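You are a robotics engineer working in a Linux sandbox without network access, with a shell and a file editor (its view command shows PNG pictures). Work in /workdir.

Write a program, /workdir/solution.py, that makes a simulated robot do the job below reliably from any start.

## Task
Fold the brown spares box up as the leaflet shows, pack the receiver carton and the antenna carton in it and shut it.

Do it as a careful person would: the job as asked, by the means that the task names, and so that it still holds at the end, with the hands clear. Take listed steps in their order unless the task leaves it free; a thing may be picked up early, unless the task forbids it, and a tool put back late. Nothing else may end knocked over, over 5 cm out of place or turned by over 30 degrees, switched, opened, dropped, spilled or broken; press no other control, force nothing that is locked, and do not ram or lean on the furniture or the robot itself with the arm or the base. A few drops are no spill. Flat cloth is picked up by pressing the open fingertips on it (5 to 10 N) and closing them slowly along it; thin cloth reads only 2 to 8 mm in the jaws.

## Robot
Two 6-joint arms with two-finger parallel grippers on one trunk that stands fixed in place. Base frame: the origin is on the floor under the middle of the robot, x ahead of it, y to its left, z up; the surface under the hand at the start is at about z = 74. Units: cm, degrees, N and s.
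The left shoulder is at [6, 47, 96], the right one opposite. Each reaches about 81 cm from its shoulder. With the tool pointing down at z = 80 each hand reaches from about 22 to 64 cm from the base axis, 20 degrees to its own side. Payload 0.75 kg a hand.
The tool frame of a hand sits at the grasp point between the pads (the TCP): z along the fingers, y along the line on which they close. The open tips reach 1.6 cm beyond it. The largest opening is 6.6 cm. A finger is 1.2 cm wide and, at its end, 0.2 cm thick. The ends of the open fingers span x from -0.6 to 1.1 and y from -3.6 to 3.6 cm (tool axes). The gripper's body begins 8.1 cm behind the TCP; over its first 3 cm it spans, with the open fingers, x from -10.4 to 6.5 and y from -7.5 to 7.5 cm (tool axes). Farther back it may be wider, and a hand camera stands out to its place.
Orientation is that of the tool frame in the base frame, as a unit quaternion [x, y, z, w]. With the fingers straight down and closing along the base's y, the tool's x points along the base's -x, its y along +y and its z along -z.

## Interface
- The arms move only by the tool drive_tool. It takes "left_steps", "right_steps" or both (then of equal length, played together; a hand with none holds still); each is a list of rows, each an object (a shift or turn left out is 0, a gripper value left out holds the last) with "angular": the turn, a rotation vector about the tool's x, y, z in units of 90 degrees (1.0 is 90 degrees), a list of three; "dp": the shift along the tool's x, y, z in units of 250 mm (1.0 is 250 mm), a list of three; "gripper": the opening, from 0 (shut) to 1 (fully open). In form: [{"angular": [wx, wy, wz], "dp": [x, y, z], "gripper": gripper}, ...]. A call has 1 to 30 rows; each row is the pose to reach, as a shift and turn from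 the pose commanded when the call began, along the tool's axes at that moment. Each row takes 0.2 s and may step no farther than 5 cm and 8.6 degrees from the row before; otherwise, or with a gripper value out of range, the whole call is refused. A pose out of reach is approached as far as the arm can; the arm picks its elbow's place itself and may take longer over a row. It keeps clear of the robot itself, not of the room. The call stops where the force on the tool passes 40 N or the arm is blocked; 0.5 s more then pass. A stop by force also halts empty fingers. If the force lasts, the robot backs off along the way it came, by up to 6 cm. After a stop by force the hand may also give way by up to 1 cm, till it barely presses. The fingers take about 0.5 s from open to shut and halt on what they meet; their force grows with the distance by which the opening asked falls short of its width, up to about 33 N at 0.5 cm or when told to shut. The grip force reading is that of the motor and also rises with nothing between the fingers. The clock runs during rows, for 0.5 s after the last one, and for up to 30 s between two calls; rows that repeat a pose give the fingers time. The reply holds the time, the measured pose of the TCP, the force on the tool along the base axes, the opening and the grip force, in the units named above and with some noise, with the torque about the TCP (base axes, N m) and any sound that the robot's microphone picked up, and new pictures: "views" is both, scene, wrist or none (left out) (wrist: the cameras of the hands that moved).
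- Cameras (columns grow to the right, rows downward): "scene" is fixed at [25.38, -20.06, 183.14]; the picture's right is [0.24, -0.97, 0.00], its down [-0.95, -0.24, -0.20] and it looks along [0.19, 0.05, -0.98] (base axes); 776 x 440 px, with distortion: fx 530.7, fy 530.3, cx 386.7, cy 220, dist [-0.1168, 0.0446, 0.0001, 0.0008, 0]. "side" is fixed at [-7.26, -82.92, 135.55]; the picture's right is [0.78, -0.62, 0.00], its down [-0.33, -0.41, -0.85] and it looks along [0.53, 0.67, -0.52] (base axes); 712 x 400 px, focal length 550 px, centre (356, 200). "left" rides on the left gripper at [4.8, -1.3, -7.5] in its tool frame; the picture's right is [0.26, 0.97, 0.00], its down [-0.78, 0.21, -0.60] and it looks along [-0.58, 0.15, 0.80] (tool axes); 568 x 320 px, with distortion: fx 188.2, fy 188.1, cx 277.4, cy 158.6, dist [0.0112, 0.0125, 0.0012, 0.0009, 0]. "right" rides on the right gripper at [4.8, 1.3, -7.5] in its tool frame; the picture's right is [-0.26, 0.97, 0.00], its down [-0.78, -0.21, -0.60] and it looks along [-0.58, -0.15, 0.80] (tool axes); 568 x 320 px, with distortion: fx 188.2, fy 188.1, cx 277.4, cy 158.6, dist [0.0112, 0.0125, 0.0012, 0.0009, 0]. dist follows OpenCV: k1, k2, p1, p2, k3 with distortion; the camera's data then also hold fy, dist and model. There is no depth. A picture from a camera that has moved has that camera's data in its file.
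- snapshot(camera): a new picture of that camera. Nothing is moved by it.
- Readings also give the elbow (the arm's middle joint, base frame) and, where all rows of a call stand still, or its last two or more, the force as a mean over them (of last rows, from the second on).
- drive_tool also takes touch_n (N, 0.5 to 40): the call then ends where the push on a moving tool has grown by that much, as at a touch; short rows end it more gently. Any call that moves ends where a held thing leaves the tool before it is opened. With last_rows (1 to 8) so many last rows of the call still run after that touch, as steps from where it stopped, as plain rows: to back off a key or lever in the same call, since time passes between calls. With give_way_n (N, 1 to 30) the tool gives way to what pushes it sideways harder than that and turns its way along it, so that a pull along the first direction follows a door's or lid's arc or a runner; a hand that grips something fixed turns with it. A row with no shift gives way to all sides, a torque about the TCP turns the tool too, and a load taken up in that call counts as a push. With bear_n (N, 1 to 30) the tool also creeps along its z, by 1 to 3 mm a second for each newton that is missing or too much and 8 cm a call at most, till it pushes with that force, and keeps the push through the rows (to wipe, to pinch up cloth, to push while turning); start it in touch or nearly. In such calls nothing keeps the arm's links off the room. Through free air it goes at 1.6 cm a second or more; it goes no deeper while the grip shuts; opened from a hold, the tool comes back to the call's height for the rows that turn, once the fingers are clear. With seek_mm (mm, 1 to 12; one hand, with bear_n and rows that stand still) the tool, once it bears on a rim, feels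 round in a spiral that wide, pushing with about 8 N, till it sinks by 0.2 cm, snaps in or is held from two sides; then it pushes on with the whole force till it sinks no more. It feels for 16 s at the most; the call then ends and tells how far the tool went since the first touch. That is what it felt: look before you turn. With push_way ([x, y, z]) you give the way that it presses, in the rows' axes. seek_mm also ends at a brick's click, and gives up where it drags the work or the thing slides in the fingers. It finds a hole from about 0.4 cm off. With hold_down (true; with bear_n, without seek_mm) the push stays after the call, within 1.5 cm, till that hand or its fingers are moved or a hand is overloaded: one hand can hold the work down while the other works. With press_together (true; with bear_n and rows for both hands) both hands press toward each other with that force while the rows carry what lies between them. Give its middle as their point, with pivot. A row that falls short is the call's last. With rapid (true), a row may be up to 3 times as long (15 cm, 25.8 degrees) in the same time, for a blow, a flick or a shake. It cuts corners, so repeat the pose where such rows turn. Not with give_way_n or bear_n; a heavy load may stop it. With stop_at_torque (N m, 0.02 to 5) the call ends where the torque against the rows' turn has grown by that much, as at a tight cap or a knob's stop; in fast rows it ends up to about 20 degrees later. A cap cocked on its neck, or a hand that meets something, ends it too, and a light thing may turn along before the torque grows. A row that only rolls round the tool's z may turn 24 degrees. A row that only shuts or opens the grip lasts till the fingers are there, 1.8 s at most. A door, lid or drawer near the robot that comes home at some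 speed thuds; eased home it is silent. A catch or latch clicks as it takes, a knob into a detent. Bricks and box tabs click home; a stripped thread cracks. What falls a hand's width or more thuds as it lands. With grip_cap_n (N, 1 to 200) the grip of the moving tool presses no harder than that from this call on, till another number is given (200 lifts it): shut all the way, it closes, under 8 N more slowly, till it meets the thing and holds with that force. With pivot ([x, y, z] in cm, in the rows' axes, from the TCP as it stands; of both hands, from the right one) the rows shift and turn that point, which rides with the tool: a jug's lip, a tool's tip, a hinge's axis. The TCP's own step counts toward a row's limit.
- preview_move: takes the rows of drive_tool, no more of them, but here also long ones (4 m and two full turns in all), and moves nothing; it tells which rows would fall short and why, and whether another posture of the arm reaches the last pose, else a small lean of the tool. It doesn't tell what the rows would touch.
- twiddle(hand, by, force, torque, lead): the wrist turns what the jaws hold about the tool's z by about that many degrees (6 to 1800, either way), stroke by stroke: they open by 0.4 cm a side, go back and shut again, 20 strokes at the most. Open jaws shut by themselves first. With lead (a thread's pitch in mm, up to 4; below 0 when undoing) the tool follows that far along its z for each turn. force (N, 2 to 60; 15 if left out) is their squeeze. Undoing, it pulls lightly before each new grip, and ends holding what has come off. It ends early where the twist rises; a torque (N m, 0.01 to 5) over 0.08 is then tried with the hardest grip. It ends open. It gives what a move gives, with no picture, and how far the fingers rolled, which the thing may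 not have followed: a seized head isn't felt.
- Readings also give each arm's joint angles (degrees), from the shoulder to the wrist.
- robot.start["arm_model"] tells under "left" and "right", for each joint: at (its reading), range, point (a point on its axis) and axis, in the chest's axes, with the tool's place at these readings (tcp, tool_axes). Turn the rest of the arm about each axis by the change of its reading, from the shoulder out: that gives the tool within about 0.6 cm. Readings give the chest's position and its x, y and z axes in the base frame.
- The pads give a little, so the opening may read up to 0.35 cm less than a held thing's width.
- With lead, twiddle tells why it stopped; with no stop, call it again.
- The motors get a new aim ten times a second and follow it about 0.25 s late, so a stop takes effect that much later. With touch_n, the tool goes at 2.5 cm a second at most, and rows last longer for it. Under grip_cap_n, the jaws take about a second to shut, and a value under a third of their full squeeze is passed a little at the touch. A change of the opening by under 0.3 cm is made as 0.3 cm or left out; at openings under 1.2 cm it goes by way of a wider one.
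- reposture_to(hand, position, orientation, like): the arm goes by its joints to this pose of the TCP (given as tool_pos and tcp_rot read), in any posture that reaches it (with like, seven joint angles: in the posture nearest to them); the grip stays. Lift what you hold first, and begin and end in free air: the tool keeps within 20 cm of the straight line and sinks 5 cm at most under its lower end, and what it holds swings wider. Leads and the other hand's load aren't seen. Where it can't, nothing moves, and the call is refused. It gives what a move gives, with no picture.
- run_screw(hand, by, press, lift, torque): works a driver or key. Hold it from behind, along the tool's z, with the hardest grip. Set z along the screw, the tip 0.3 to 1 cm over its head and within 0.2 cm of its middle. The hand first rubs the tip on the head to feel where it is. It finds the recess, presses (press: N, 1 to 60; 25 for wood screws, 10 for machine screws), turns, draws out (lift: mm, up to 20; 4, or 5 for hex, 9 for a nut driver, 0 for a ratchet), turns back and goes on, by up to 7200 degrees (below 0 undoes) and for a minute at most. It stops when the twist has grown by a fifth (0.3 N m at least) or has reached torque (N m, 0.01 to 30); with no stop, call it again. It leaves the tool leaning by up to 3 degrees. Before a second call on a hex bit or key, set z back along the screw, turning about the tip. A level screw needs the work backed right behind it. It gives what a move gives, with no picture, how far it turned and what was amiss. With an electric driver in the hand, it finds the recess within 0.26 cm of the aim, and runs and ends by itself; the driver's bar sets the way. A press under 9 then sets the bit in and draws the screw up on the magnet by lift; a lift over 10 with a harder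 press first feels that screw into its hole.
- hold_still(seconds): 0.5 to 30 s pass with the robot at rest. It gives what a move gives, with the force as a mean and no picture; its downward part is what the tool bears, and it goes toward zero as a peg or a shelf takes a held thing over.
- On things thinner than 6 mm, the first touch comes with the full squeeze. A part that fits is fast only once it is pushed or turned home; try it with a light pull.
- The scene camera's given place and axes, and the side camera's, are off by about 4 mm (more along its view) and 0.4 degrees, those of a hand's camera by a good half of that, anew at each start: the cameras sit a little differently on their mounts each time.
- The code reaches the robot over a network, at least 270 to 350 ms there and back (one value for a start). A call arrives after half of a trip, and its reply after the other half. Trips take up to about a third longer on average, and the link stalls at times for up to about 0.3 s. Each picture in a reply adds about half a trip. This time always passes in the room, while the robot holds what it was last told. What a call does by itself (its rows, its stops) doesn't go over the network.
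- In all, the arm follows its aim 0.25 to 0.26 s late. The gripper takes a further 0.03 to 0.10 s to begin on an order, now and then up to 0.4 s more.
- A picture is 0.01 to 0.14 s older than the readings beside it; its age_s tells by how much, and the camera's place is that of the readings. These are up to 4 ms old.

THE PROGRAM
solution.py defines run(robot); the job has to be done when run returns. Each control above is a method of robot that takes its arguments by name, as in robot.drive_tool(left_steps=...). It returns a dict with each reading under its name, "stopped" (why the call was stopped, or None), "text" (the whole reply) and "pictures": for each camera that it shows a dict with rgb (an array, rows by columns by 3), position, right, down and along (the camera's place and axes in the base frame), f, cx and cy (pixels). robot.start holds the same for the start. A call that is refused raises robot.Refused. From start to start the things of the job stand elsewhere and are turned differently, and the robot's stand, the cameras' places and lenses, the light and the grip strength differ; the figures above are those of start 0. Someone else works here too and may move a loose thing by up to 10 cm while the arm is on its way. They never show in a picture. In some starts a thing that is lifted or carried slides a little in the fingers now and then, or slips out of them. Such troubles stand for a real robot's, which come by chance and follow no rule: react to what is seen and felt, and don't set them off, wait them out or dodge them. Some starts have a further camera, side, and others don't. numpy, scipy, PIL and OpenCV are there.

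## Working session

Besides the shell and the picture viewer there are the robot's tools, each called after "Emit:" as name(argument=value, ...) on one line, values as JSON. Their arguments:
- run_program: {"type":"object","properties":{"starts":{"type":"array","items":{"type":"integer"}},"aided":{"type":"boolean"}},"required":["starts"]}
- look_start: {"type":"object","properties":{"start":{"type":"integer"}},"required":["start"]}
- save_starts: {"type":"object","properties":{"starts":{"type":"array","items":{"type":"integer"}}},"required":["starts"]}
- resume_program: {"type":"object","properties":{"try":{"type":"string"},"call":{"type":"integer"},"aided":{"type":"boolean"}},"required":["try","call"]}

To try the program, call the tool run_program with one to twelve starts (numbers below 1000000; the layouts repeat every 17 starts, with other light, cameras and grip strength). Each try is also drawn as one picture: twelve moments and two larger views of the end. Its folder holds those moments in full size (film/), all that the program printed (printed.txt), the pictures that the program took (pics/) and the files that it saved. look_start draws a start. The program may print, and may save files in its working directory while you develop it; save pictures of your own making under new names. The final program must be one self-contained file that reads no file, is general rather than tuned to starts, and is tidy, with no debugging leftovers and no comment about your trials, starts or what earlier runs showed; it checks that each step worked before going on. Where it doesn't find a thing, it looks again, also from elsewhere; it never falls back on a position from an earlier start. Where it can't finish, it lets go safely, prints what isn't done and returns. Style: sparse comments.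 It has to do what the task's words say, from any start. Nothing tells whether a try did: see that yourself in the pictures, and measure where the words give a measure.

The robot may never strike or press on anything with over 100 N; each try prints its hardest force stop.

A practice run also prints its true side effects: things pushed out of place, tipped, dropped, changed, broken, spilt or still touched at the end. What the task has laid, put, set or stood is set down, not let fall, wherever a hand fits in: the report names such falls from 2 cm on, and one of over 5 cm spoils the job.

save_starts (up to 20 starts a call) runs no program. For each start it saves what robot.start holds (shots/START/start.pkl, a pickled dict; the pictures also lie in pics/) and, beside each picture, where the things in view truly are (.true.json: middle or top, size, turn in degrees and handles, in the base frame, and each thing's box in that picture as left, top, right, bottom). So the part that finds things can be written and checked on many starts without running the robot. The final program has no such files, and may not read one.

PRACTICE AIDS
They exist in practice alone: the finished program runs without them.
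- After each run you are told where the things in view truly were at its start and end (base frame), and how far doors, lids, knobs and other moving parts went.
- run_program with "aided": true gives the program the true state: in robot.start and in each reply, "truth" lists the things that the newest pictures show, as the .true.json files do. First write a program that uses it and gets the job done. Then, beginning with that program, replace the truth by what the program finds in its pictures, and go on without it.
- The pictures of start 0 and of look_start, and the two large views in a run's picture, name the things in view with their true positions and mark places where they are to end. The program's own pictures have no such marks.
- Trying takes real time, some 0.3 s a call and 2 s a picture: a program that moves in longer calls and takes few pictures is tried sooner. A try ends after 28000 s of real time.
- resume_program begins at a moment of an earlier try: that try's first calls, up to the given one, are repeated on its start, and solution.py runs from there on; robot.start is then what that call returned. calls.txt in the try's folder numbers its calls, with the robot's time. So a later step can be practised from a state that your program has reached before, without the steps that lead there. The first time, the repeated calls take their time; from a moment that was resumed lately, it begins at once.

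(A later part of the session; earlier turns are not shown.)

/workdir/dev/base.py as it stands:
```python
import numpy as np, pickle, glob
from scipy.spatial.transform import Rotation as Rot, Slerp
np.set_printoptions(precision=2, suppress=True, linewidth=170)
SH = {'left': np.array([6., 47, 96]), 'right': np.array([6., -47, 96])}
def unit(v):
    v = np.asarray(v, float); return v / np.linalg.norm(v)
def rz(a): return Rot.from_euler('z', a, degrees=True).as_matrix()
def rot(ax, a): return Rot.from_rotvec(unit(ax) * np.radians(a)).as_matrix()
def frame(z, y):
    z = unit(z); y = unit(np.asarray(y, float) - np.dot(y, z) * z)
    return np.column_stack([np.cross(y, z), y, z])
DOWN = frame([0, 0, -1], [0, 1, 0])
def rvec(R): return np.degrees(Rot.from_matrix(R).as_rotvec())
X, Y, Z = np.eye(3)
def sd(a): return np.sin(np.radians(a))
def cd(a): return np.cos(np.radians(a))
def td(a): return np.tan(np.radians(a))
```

View /workdir/a.png

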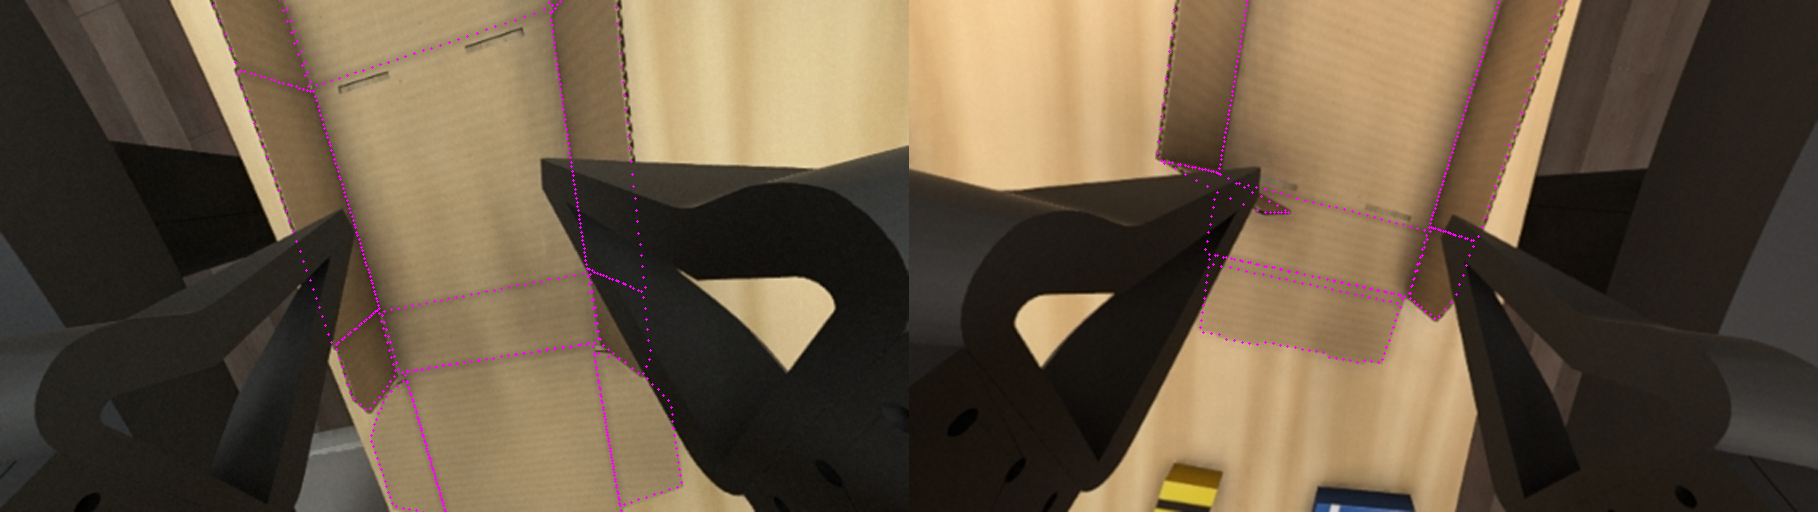

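```bash
cd /workdir; ls; ls dev runs; cat mk.sh rs.sh
```

```text
a.png
b.png
dev
m0.png
m1.png
m2.png
mk.sh
pics
rs.sh
runs
shots
solution.py
start0
tab.py
dev:
aid.py
base.py
bot.py
bot_old.py
cal.py
cal2.py
e1.py
e2.py
e3.py
e4.py
e5.py
e6.py
e7.py
e8.py
e9.py
eyes.py
fl.py
hand.py
kin.py
lib.py
mont.py
ov.py
rect.py
st.py
state.py
t.py
txt.py
util.py
vis.py

runs:
002_start0
003_start10
004_start10
005_start10
006_start10
006_start6
007_start10
008_start4
009_start10
010_start10
011_start11
012_start11
013_start11
014_start11
015_start10
016_start10
016_start14
017_start10
018_start10
019_start10
020_start10
021_start10
022_start10
023_start10
#!/bin/sh
cd /workdir/dev; cat base.py kin.py bot.py vis.py eyes.py hand.py aid.py > lib.py; cat lib.py "$@" > ../solution.py
#!/bin/sh
# rs.sh RUN CALL files...
cd /workdir; python3 - "$1" "$2" <<'PY'
import sys,glob,pickle
L=pickle.load(open(sorted(glob.glob('/workdir/runs/%s*/log.pkl'%sys.argv[1]))[0],'rb')); i=int(sys.argv[2])
open('/workdir/dev/state.py','w').write(f"STATE = {i}, {L[i][2]['state']!r}, {({k:v for k,v in L[i][2].items() if k.startswith(('left_','right_'))})!r}\n")
PY
shift; shift; ./mk.sh state.py "$@"; python3 -c "import solution"
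```

```bash
cd /workdir; cat dev/base.py dev/kin.py dev/bot.py dev/hand.py
```

```text
import numpy as np, pickle, glob
from scipy.spatial.transform import Rotation as Rot, Slerp
np.set_printoptions(precision=2, suppress=True, linewidth=170)
SH = {'left': np.array([6., 47, 96]), 'right': np.array([6., -47, 96])}
def unit(v):
    v = np.asarray(v, float); return v / np.linalg.norm(v)
def rz(a): return Rot.from_euler('z', a, degrees=True).as_matrix()
def rot(ax, a): return Rot.from_rotvec(unit(ax) * np.radians(a)).as_matrix()
def frame(z, y):
    z = unit(z); y = unit(np.asarray(y, float) - np.dot(y, z) * z)
    return np.column_stack([np.cross(y, z), y, z])
DOWN = frame([0, 0, -1], [0, 1, 0])
def rvec(R): return np.degrees(Rot.from_matrix(R).as_rotvec())
X, Y, Z = np.eye(3)
def sd(a): return np.sin(np.radians(a))
def cd(a): return np.cos(np.radians(a))
def td(a): return np.tan(np.radians(a))
LIM = np.array([[-175, 175], [-104, 70], [2, 178], [-175, 175], [-105, 126], [-175, 175.]])
L1, L2, L3, BEND = 30.594, 30.0, 20.0, 11.31
def rx(a): return rot([1, 0, 0], a)
def ry(a): return rot([0, 1, 0], a)
SGN = {'left': -1, 'right': 1}
FLANGE = np.array([[0, 0, 1.], [0, 1, 0], [-1, 0, 0]])
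def fk(h, q, links=False):
    s = SGN[h]; W = rz(s * q[0])
    elbow = SH[h] + W @ ry(q[1] + BEND) @ [0, 0, L1]
    F = W @ ry(q[1] + q[2] - 90); wrist = elbow + F[:, 0] * L2
    R = F @ rx(s * q[3]) @ ry(q[4]) @ rx(s * q[5]) @ FLANGE
    return (elbow, wrist) if links else (wrist + R[:, 2] * L3, R)
def ik(h, p, R):
    s = SGN[h]; d = p - R[:, 2] * L3 - SH[h]; n = np.linalg.norm(d)
    az = np.degrees(np.arctan2(d[1], d[0])); n = min(n, L1 + L2 - 1e-6)
    a = np.degrees(np.arccos((L1 ** 2 + n * n - L2 ** 2) / (2 * L1 * n)))
    b = np.degrees(np.arccos((n * n - L1 ** 2 - L2 ** 2) / (2 * L1 * L2)))
    q1 = np.degrees(np.arctan2(np.hypot(d[0], d[1]), d[2])) - a - BEND; q2 = b + BEND
    M = (rz(az) @ ry(q1 + q2 - 90)).T @ R @ FLANGE.T
    q4 = np.degrees(np.arccos(np.clip(M[0, 0], -1, 1)))
    q3 = np.degrees(np.arctan2(M[1, 0], -M[2, 0])); q5 = np.degrees(np.arctan2(M[0, 1], M[0, 2]))
    return np.array([s * az, q1, q2, s * q3, q4, s * q5])
def jac(h, q):
    p, R = fk(h, q); J = np.zeros((6, 6))
    for j in range(6):
        d = np.zeros(6); d[j] = 0.01
        p2, R2 = fk(h, q + d)
        J[:3, j] = (p2 - p) / 100 / np.radians(0.01); J[3:, j] = rvec(R2 @ R.T) / 0.01
    return J
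PLAY = np.array([.2, .52, .46, .25, .12, .2])
STIFF = np.array([73, 250, 220, 75, 95, 16.])
class Stopped(Exception): pass
class Bot:
    """Moves the arms in true coordinates: joint errors, play and give are allowed for."""
    def __init__(s, robot):
        s.robot = robot; s.last = dict(robot.start); s.log = []
        s.dq = {h: np.zeros(6) for h in SH}
        s.side = {h: np.zeros(6) for h in SH}
        s.cmd, s.aim = {}, {}
        for h in SH: s.settle(h)
        s.keep('start', {}, robot.start)
    def keep(s, name, args, r):
        d = {k: v for k, v in r.items() if k != 'pictures'}
        d['cams'] = {c: {k: v for k, v in p.items() if k != 'rgb'} for c, p in (r.get('pictures') or {}).items()}
        s.log.append((name, args, d, dict(s.cmd), dict(s.aim), dict(s.dq)))
    def save(s): pickle.dump(s.log, open('log.pkl', 'wb'))
    def read(s, h):
        return np.array(s.last[h + '_tool_pos'], float), Rot.from_quat(s.last[h + '_tcp_rot']).as_matrix()
    def pose(s, h): return fk(h, ik(h, *s.read(h)) + s.dq[h])
    def settle(s, h): s.cmd[h] = s.read(h); s.aim[h] = s.pose(h) + (np.zeros(3),)
    def correct(s, h, dq):
        s.aim[h] = fk(h, ik(h, *s.aim[h][:2]) + dq - s.dq[h]) + s.aim[h][2:]; s.dq[h] = dq
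    def call(s, name, **kw):
        r = getattr(s.robot, name)(**kw); s.last.update(r)
        s.keep(name, kw, r)
        return r
    def dense(s, h, way, v, w, df):
        p0, R0, F0 = s.aim[h]; out = []
        for p, R, *more in way:
            o = more[0] if more else {}
            p = np.asarray(p, float); rv = rvec(R0.T @ R); F = np.asarray(o.get('F', (0, 0, 0)), float)
            n = o.get('n') or max(1, int(np.ceil(max(np.linalg.norm(p - p0) / o.get('v', v), np.linalg.norm(rv) / w, np.linalg.norm(F - F0) / df))))
            for i in range(1, n + 1):
                out.append((p0 + (p - p0) * i / n, R0 @ Rot.from_rotvec(np.radians(rv) * i / n).as_matrix(), F0 + (F - F0) * i / n, o.get('g')))
            p0, R0, F0 = p, R, F
        return out
    def order(s, h, p, R, F):
        p0, R0, F0 = s.aim[h]; q0 = ik(h, p0, R0); q = ik(h, p, R); J = jac(h, q)[:3]
        dq = q - q0; dt = J.T @ (F - F0)
        s.side[h] = np.clip(s.side[h] + dq / 0.15 + np.degrees(dt / STIFF) / 0.3 * (np.abs(dq) < 0.1), -1, 1)
        s.aim[h] = (p, R, F)
        return fk(h, q - s.dq[h] + PLAY * s.side[h] + np.degrees(J.T @ F / STIFF))
    def go(s, v=3.0, w=6.0, df=4.0, hold=0, left=None, right=None, free=False, **kw):
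        P = {h: s.dense(h, way, v, w, df) for h, way in (('left', left), ('right', right)) if way}
        n = max(len(x) for x in P.values()) + hold
        for h in P: P[h] += [P[h][-1]] * (n - len(P[h]))
        for k in range(0, n, 24):
            args = dict(kw)
            for h in P:
                p0, R0 = s.cmd[h]; rows = []
                for p, R, F, g in P[h][k:k + 24]:
                    p, R = s.order(h, p, R, F)
                    row = {'dp': (R0.T @ (p - p0) / 25).tolist(), 'angular': (rvec(R0.T @ R) / 90).tolist()}
                    if g is not None: row['gripper'] = float(g)
                    rows.append(row)
                args[h + '_steps'] = rows; s.cmd[h] = (p, R)
            r = s.call('drive_tool', **args)
            odd = [l for l in r['text'].split('\n') if 'reach' in l or 'sound' in l or 'heard' in l]
            if odd: print(f'  [{len(s.log) - 1}] NOTE', odd)
            if r['stopped']:
                for h in P: s.settle(h)
                raise Stopped(r['stopped'])
        for h in P:
            if free is True or free == h:
                s.cmd[h] = fk(h, ik(h, *s.cmd[h]) + 0.8 * (ik(h, *s.pose(h)) - ik(h, *s.aim[h][:2])))
        return r
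OPEN = 6.6
def lean(ax, ay, jaw): return frame([-td(ax), -td(ay), -1], [jaw[0], jaw[1], 0])
def reachable(h, p, R, spare=1.0):
    q = ik(h, p, R)
    return np.linalg.norm(p - 20 * R[:, 2] - SH[h]) < 58.5 - spare and np.all((q > LIM[:, 0] + 4) & (q < LIM[:, 1] - 4))
class Hand:
    """One hand, with places given for a fingertip (k: -1 or 1, 0 between them) in the box's frame."""
    def __init__(s, job, h): s.job, s.B, s.h = job, job.B, h
    @property
    def w(s): return s.B.last[s.h + '_grip_width']
    def tip(s, k=0):
        p, R = s.B.pose(s.h); box = s.job.box
        return box.R.T @ (p + R @ [0.4, k * s.w / 2, 1.6] - box.c)
    def at(s, P, R, k=0, w=None, grip=None, F=(0, 0, 0), box=None, **o):
        box = box or s.job.box; R = box.R @ R
        if grip is not None: o['g'] = grip / OPEN
        if w is None: w = s.w if grip is None else grip
        return box.W(*P) - R @ [0.4, k * w / 2, 1.6], R, {**o, 'F': box.R @ np.array(F, float)}
    def go(s, *way, **kw): return s.B.go(**{s.h: list(way)}, **kw)
    def travel(s, p, R, o={}, z=88):
        p0, R0, _ = s.B.aim[s.h]; up = lambda p: np.append(p[:2], max(p[2], z))
        qa, qb = ik(s.h, up(p0), R0), ik(s.h, up(p), R)
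        n = int(max(np.linalg.norm(up(p) - up(p0)) / 6, np.abs(qb - qa).max() / 10)) + 1
        way = [(up(p0), R0)] + [fk(s.h, qa + (qb - qa) * i / n) for i in range(1, n + 1)]
        way = [(up(a), b) for a, b in way]
        way[-1] += (o,)
        s.go(*way, (p, R), hold=2, free=True)
    def land(s, P, R, k=0, force=2):
        s.go(s.at(np.add(P, 1.0 * Z), R, k), v=1, hold=2, free=True)
        s.go(s.at(np.add(P, 0.6 * Z), R, k), v=.2, hold=2, free=True)
        s.go(s.at(np.add(P, -0.3 * Z), R, k), v=.4, hold=1)
        s.B.aim[s.h] = s.B.pose(s.h) + (-3 * Z,)
        s.go(s.at(s.tip(k), R, k, F=-force * Z), hold=1)
    def hold(s, P, R, w=1.5, force=15):
        s.travel(*s.at(np.add(P, 8 * Z), R, grip=w)); s.land(P, R, force=force)
    def lift(s, dz=2):
        p, R = s.B.pose(s.h); s.go((p, R), (p + dz * Z, s.B.aim[s.h][1]), v=1)
    def park(s): s.travel(np.array([28, 42 if s.h == 'left' else -46, 102.]), DOWN if s.h == 'left' else DOWN)
```

```bash
cd /workdir; cat dev/vis.py dev/eyes.py
```

```text
import cv2
from scipy.ndimage import map_coordinates
TABLE, CARD = 74.0, 0.3
def mirror(poly, u, v=1): return [(u * x, v * y) for x, y in poly]
def band(w0, y0, w1, y1): return [(w0, y0), (w1, y1), (-w1, y1), (-w0, y0)]
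# Flat blank: name -> (parent, outline); an outline's last and first corner span its crease.
PANELS = {'base': (None, band(8.15, -8.7, 8.15, 8.65)),
          'front': ('base', band(8.15, -8.7, 8.15, -14.38)), 'top': ('front', band(7.75, -14.38, 7.75, -15.1)),
          'inner': ('top', band(7.75, -15.1, 7.5, -20.6)), 'back': ('base', band(8.15, 8.65, 8.15, 14.36)),
          'lid': ('back', band(7.7, 14.36, 7.7, 30.7)), 'flap': ('lid', band(7.2, 30.7, 6.1, 35.6))}
for u in (1, -1):
    PANELS['side', u] = 'base', mirror([(8.15, -8.35), (13.85, -8.35), (13.85, 8.35), (8.15, 8.35)], u)
    PANELS['wing', u] = 'lid', mirror([(7.7, 15.1), (9.7, 16.2), (11.4, 18.3), (12.6, 20.4), (12.6, 28.1), (7.7, 29.9)], u)
    for v in (1, -1):
        PANELS['ear', u, v] = ('side', u), mirror([(8.45, 8.35), (8.45, 14.3), (12.7, 14.3), (13.65, 12.3), (13.65, 8.35)], u, v)
def rim(poly):
    """Per edge of a convex outline: start, end and outward normal."""
    a = np.array([(*c, 0.) for c in poly]); b = np.roll(a, -1, 0)
    n = np.cross(b - a, Z); n /= np.linalg.norm(n, axis=1)[:, None]
    return a, b, n * np.sign(np.sum(n * (a - a.mean(0)), 1))[:, None]
RIMS = {k: rim(poly) for k, (_, poly) in PANELS.items()}
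def covers(k, Q, margin=0):
    a, _, n = RIMS[k]
    return np.all(Q @ n.T - np.sum(a * n, 1) < margin, -1)
def rim_points(k, step, creases):
    """Place, direction and outward normal of points round a panel, with or without its creases."""
    out = []
    for a, b, n in zip(*RIMS[k]):
        m = int(np.linalg.norm(b - a) / step)
        P = a + (b - a) * ((np.arange(m) + 0.5) / max(m, 1))[:, None]
        if not creases: P = P[~np.any([covers(j, P + 0.05 * n, 0.01) for j in PANELS if j != k], 0)]
        if k == 'inner' and n[1] < -0.9: P[(abs(P[:, 0]) > 2.9) & (abs(P[:, 0]) < 6), 1] -= 0.3
        out += [(p, unit(b - a), n) for p in P]
    return np.array(out).reshape(-1, 3, 3)
BORDERS = {k: rim_points(k, 0.6, True) for k in PANELS}
CUTS = {k: rim_points(k, 0.2, False) for k in PANELS}
class Blank:
    """The box's place on the table and the angles of its creases."""
    def __init__(s, x, y, yaw, fold=None): s.x, s.y, s.yaw, s.fold = x, y, yaw, dict(fold or {})
    @property
    def c(s): return np.array([s.x, s.y, TABLE])
    @property
    def R(s): return rz(s.yaw)
    def W(s, *p): return s.c + s.R @ np.array(p, float)
    def frames(s):
        F = {'base': (s.R, s.c + CARD / 2 * Z)}
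        for k, (parent, _) in PANELS.items():
            if parent:
                a, _, n = RIMS[k]; R, t = F[parent]
                H = rot(np.cross(Z, n[-1]), s.fold.get(k, 0))
                F[k] = R @ H, t + R @ (a[0] - H @ a[0])
        return F
    def depth(s, eye, P, F, skip=None):
        """For the rays from the eye through P: the nearest panel's distance, with P at 1."""
        best = np.full(len(P), np.inf)
        for k, (R, t) in F.items():
            if k == skip: continue
            e, d = R.T @ (eye - t), (P - eye) @ R
            m = -e[2] / np.where(abs(d[:, 2]) < 1e-9, 1e-9, d[:, 2])
            best = np.where((m > 0) & (m < best) & covers(k, e + m[:, None] * d), m, best)
        return best
    def outline(s, eye, panels=PANELS, clear=0.6):
        """Points (panel, flat place, along, outward) of the edges that are seen against the table."""
        F = s.frames(); out = []
        for k in panels:
            R, t = F[k]; P, T, N = BORDERS[k].transpose(1, 0, 2)
            ray = P - R.T @ (eye - t); side = np.cross(ray, T)
            side *= np.sign(np.sum(side * N, 1))[:, None] / np.linalg.norm(side, axis=1)[:, None]
            P = P + np.sign(side[:, 2:]) * Z * CARD / 2
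            seen = np.all([np.isinf(s.depth(eye, (P + d * side) @ R.T + t, F, k)) for d in (0.1, clear)], 0)
            out += [(k, P[seen], T[seen], side[seen])]
        return out
    def place(s, edges):
        F = s.frames()
        return [np.vstack([e[i] @ F[e[0]][0].T + (F[e[0]][1] if i == 1 else 0) for e in edges]) for i in (1, 2, 3)]
class View:
    def __init__(s, pic):
        s.rgb = np.asarray(pic['rgb'])[..., :3].astype(np.float32)
        s.p = np.array(pic['position'], float)
        s.R = Rot.from_matrix(np.column_stack([pic['right'], pic['down'], pic['along']])).as_matrix()
        s.f = np.array([pic['f'], pic.get('fy', pic['f'])]); s.c = np.array([pic['cx'], pic['cy']])
        s.dist = np.zeros(5) if pic.get('dist') is None else np.array(pic['dist'], float)
        s.lum = np.log(cv2.GaussianBlur(s.rgb[..., 0] + s.rgb[..., 1], (0, 0), 0.7) + 20)
        s.dim = np.percentile(s.lum, 75) - 0.95
    def project(s, P, p=None, R=None):
        Q = (P - (s.p if p is None else p)) @ (s.R if R is None else R)
        z = np.maximum(Q[..., 2], 0.3 * np.linalg.norm(Q, axis=-1)); x, y = Q[..., 0] / z, Q[..., 1] / z
        k1, k2, p1, p2, k3 = s.dist; r = x * x + y * y; k = 1 + r * (k1 + r * (k2 + r * k3))
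        x, y = x * k + 2 * p1 * x * y + p2 * (r + 2 * x * x), y * k + p1 * (r + 2 * y * y) + 2 * p2 * x * y
        return np.stack([x, y], -1) * s.f + s.c
    def sample(s, img, uv):
        return map_coordinates(img, [uv[..., 1], uv[..., 0]], order=1, cval=np.nan)
    def normals(s, P, T, N):
        uv = s.project(P); t = s.project(P + 0.05 * T) - uv; t /= np.linalg.norm(t, axis=1)[:, None] + 1e-9
        n = t[:, ::-1] * [1, -1]
        return uv, t, n * np.sign(np.sum(n * (s.project(P + 0.05 * N) - uv), 1))[:, None]
    def find_edges(s, P, T, N, reach):
        """Where the picture steps from card to brighter table near each point: pixel, normal, found."""
        uv, t, n = s.normals(P, T, N); d = np.arange(-reach - 3, reach + 3.1, 0.5)
        line = uv[:, None] + d[:, None] * n[:, None]
        L = np.mean([s.sample(s.lum, line + a * t[:, None]) for a in (-1.5, 0, 1.5)], 0)
        rise = np.nan_to_num(L[:, 8:-4] - L[:, 4:-8]); lo, hi = L[:, :-12], L[:, 12:]
        rise[~((hi - lo > 0.02) & (lo > s.dim))] = 0
        i = np.clip(np.argmax(np.minimum(rise, 0.25) + 0.1 * rise - 0.03 * abs(d[6:-6]) / reach, 1), 1, rise.shape[1] - 2)
        a, b, c = (rise[np.arange(len(i)), i + j] for j in (-1, 0, 1))
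        shift = d[6:-6][i] + 0.25 * np.clip((a - c) / np.minimum(a - 2 * b + c, -1e-6), -2, 2)
        return uv + shift[:, None] * n, n, (b > 0.035) & (a > 0) & (c > 0)
def solve(residual, x, prior, scale, rounds=4):
    """Robust Gauss-Newton; prior holds each unknown's spread about zero."""
    for _ in range(rounds):
        r = residual(x); J = np.column_stack([(residual(x + 1e-3 * e) - r) / 1e-3 for e in np.eye(len(x))])
        w = 1 / (1 + (r / scale) ** 2) ** 2
        x = x - np.linalg.solve(J.T @ (J * w[:, None]) + np.diag(1 / prior ** 2), J.T @ (w * r) + x / prior ** 2)
    return x, residual(x)
def turn(v): return Rot.from_rotvec(np.radians(v)).as_matrix()
def aim_camera(view, box, search=8):
    """Corrects the view's pose till the known blank lies where it is seen; returns the points that fit."""
    P, T, N = box.place(box.outline(view.p)); R0 = view.R
    if search:
        blur = cv2.GaussianBlur(view.lum, (0, 0), 2); best = -1
        uv, t, n = view.normals(P, T, N)
        for a in np.arange(-search, search + 0.1, 1):
            for b in np.arange(-search, search + 0.1, 1):
                for c in (-search / 2, 0, search / 2):
                    R = R0 @ turn([a, b, c]); uv = view.project(P, R=R)
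                    step = np.nan_to_num(view.sample(blur, uv + 3 * n) - view.sample(blur, uv - 3 * n))
                    score = np.sum(np.clip(step, -0.12, 0.12) * (abs(step) < 0.6))
                    if score > best: best, view.R = score, R
    for reach in (8, 6, 4, 3, 2):
        P, T, N = box.place(box.outline(view.p))
        uv, n, ok = view.find_edges(P, T, N, reach); P, uv, n = P[ok], uv[ok], n[ok]
        x, r = solve(lambda x: np.sum((view.project(P, view.p + x[:3], view.R @ turn(x[3:])) - uv) * n, 1),
                     np.zeros(6), np.array([1, 1, 1, 3, 3, 3.]), reach / 2)
        view.p, view.R = view.p + x[:3], view.R @ turn(x[3:])
    ok = abs(r) < 1.2
    return P[ok], uv[ok], n[ok], r[ok]
STEP = 0.25
GRID = np.stack(np.meshgrid(np.arange(0, 85, STEP), np.arange(-70, 65, STEP), TABLE, indexing='ij'), -1)[:, :, 0]
def cell(P): return (np.asarray(P)[..., :2] - GRID[0, 0, :2]) / STEP
class Map:
    """A picture laid out on the table's plane, in colours relative to the wood's."""
    def __init__(s, view, height=0):
        uv = view.project(GRID + height * Z).astype(np.float32)
        rgb = cv2.remap(cv2.GaussianBlur(view.rgb, (0, 0), 0.7), uv[..., 0], uv[..., 1], cv2.INTER_LINEAR)
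        s.seen = rgb.sum(-1) > 0; L = np.log(rgb + 8)
        C = np.stack([np.log(rgb[..., 0] + rgb[..., 1] + 20), L[..., 0] - L[..., 1], L[..., 1] - L[..., 2]], -1)
        pool = C[s.seen & (abs(GRID[..., 0] - 42) < 12) & (abs(GRID[..., 1]) < 50)]
        s.lum, s.red, s.yellow = (C - np.median(pool[pool[:, 0] >= np.percentile(pool[:, 0], 65)], 0)).transpose(2, 0, 1)
        s.warm = s.seen & (abs(s.red) < 0.2) & (abs(s.yellow) < 0.2) & (s.lum > -0.8)
def search_box(view, box, yaws, reach):
    """The box's place, within reach of where it was, at which its outline meets the most edges."""
    M = Map(view); L = cv2.GaussianBlur(M.lum, (0, 0), 1.6)
    G = np.stack(np.gradient(L), -1); size = np.linalg.norm(G, axis=-1, keepdims=True)
    G = (G / np.maximum(size, 0.03) * cv2.erode(M.warm.astype(np.uint8), np.ones((7, 7)))[..., None]).astype(np.float32)
    near = np.linalg.norm(GRID - box.c, axis=-1) < reach; found = []
    for yaw in yaws:
        b = Blank(box.x, box.y, yaw, box.fold); P, T, N = b.place(b.outline(view.p))
        flat = lambda P: view.p + (P - view.p) * ((TABLE - view.p[2]) / (P[:, 2] - view.p[2]))[:, None]
        n = np.cross(flat(P + T) - flat(P), Z); n *= (np.sign(np.sum(n * (flat(P + 0.1 * N) - flat(P)), 1)) / np.linalg.norm(n, axis=1))[:, None]
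        ij = np.round((flat(P) - b.c)[:, :2] / STEP).astype(int); r = np.abs(ij).max()
        K = np.zeros((2 * r + 1, 2 * r + 1, 2), np.float32); K[ij[:, 0] + r, ij[:, 1] + r] = n[:, :2]
        S = near * sum(cv2.filter2D(G[..., i], -1, K[..., i], borderType=cv2.BORDER_CONSTANT) for i in (0, 1))
        i = np.unravel_index(np.argmax(S), S.shape); found.append((S[i] / len(P), *GRID[i][:2], yaw))
    score, x, y, yaw = max(found)
    return Blank(x, y, yaw, box.fold), score
def fit_box(views, box, creases=(), reaches=(5, 3, 2)):
    """Refines the box's place and the named creases on the views; also gives the share of the outline that fits."""
    for reach in reaches:
        seen = []; total = 0
        for v in views:
            edges = box.outline(v.p); uv, n, ok = v.find_edges(*box.place(edges), reach)
            seen.append((v, edges, uv, n, ok)); total += len(ok)
        def moved(x): return Blank(box.x + x[0], box.y + x[1], box.yaw + x[2], {**box.fold, **{k: box.fold.get(k, 0) + a for k, a in zip(creases, x[3:])}})
        def residual(x):
            b = moved(x)
            return np.concatenate([np.sum((v.project(b.place(e)[0]) - uv) * n, 1)[ok] for v, e, uv, n, ok in seen])
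        x, r = solve(residual, np.zeros(3 + len(creases)), np.array([1, 1, 2] + [5.] * len(creases)), reach / 2, 3)
        box = moved(x)
    return box, np.sum(abs(r) < 1) / total
def dark_line(views, box, k):
    """How well a panel's cut edges lie on the dark line that the card's flutes show."""
    F = box.frames(); R, t = F[k]; P, T, N = CUTS[k].transpose(1, 0, 2) @ R.T; P = P + t; found = []
    for v in views:
        ray = (v.p - P) / np.linalg.norm(v.p - P, axis=1)[:, None]
        uv, _, n = v.normals(P, T, np.cross(ray, T) + 1e-6)
        width = np.maximum(0.3 * v.f[0] / np.linalg.norm(v.p - P, axis=1), 2)[:, None]
        a, b, c = (v.sample(v.lum, uv + j * width * n) for j in (-1, 0, 1)); sides = np.minimum(a, c)
        ok = (np.sum(ray * N, 1) > 0.35) & (box.depth(v.p, P, F, k) > 0.99) & (sides > v.dim)
        found += list(np.clip(sides - b, -0.1, 0.4)[ok])
    return np.sum(found) / (len(found) + 12)
def crease_angle(views, box, k, angles):
    scores = [dark_line(views, Blank(box.x, box.y, box.yaw, {**box.fold, k: a}), k) for a in angles]
    return angles[np.argmax(scores)], max(scores)
SPREAD = {'scene': [.4] * 6, 'left': [.2] * 3 + [.25] * 3 + [1.5, 1, 1, 3, 3, 3]}
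SPREAD['right'] = SPREAD['left']
class Eyes:
    """The cameras, with the errors of their mounts and of the arms' joints."""
    def __init__(s, bot):
        s.bot = bot; s.error = {c: np.zeros(len(p)) for c, p in SPREAD.items()}; s.marks = []; s.places = []
    def placed(s, v, e):
        if v.cam == 'scene': return v.given[0] + e[:3], v.given[1] @ turn(e[3:])
        p, R = fk(v.cam, v.q + e[6:])
        return p + R @ (v.given[0] + e[:3]), R @ turn(e[3:6]) @ v.given[1]
    def take(s, cam):
        v = View(s.bot.call('snapshot', camera=cam)['pictures'][cam]); v.cam = cam; v.given = v.p, v.R
        if cam != 'scene':
            p, R = s.bot.read(cam); v.q = ik(cam, p, R); v.given = R.T @ (v.p - p), R.T @ v.R
        v.p, v.R = s.placed(v, s.error[cam])
        return v
    def calibrate(s, views, box):
        """Fits the errors to these views of the flat blank, and to earlier ones; returns the blank's place."""
        marks = []; s.places.append([box.x, box.y, box.yaw]); i = len(s.places) - 1
        for v in views:
            P, uv, n, r = aim_camera(v, box, 0 if v.cam == 'scene' else 3 if s.error[v.cam].any() else 8)
            if len(r) > 45: marks.append((v, i, (P - box.c) @ box.R, uv, n))
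        s.adjust(s.marks + marks, 6)
        box = Blank(*s.places[i]); marks = []
        for v in views:
            v.p, v.R = s.placed(v, s.error[v.cam])
            P, T, N = box.place(box.outline(v.p)); uv, n, ok = v.find_edges(P, T, N, 3)
            marks.append((v, i, (P[ok] - box.c) @ box.R, uv[ok], n[ok]))
        s.marks += marks; r = s.adjust(s.marks, 1.2)
        for h in SH: s.bot.correct(h, s.error[h][6:])
        print('calibrated', [len(m[2]) for m in marks], np.mean(abs(r) < 1).round(2), *s.error.values(), sep='\n  ')
        return Blank(*s.places[i])
    def adjust(s, marks, scale):
        def unpack(x): return dict(zip(SPREAD, np.split(x[:30], [6, 18]))), start + x[30:].reshape(-1, 3)
        def residual(x):
            error, places = unpack(x); out = []
            for v, i, P, uv, n in marks:
                b = Blank(*places[i])
                out.append(np.sum((v.project(P @ b.R.T + b.c, *s.placed(v, error[v.cam])) - uv) * n, 1))
            return np.concatenate(out) / 2
        start = np.array(s.places)
        x, r = solve(residual, np.concatenate([*s.error.values(), 0 * start.ravel()]),
                     np.concatenate([*SPREAD.values(), 3 + 0 * start.ravel()]), scale / 2, 6)
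        s.error, places = unpack(x); s.places = list(places)
        return 2 * r
```

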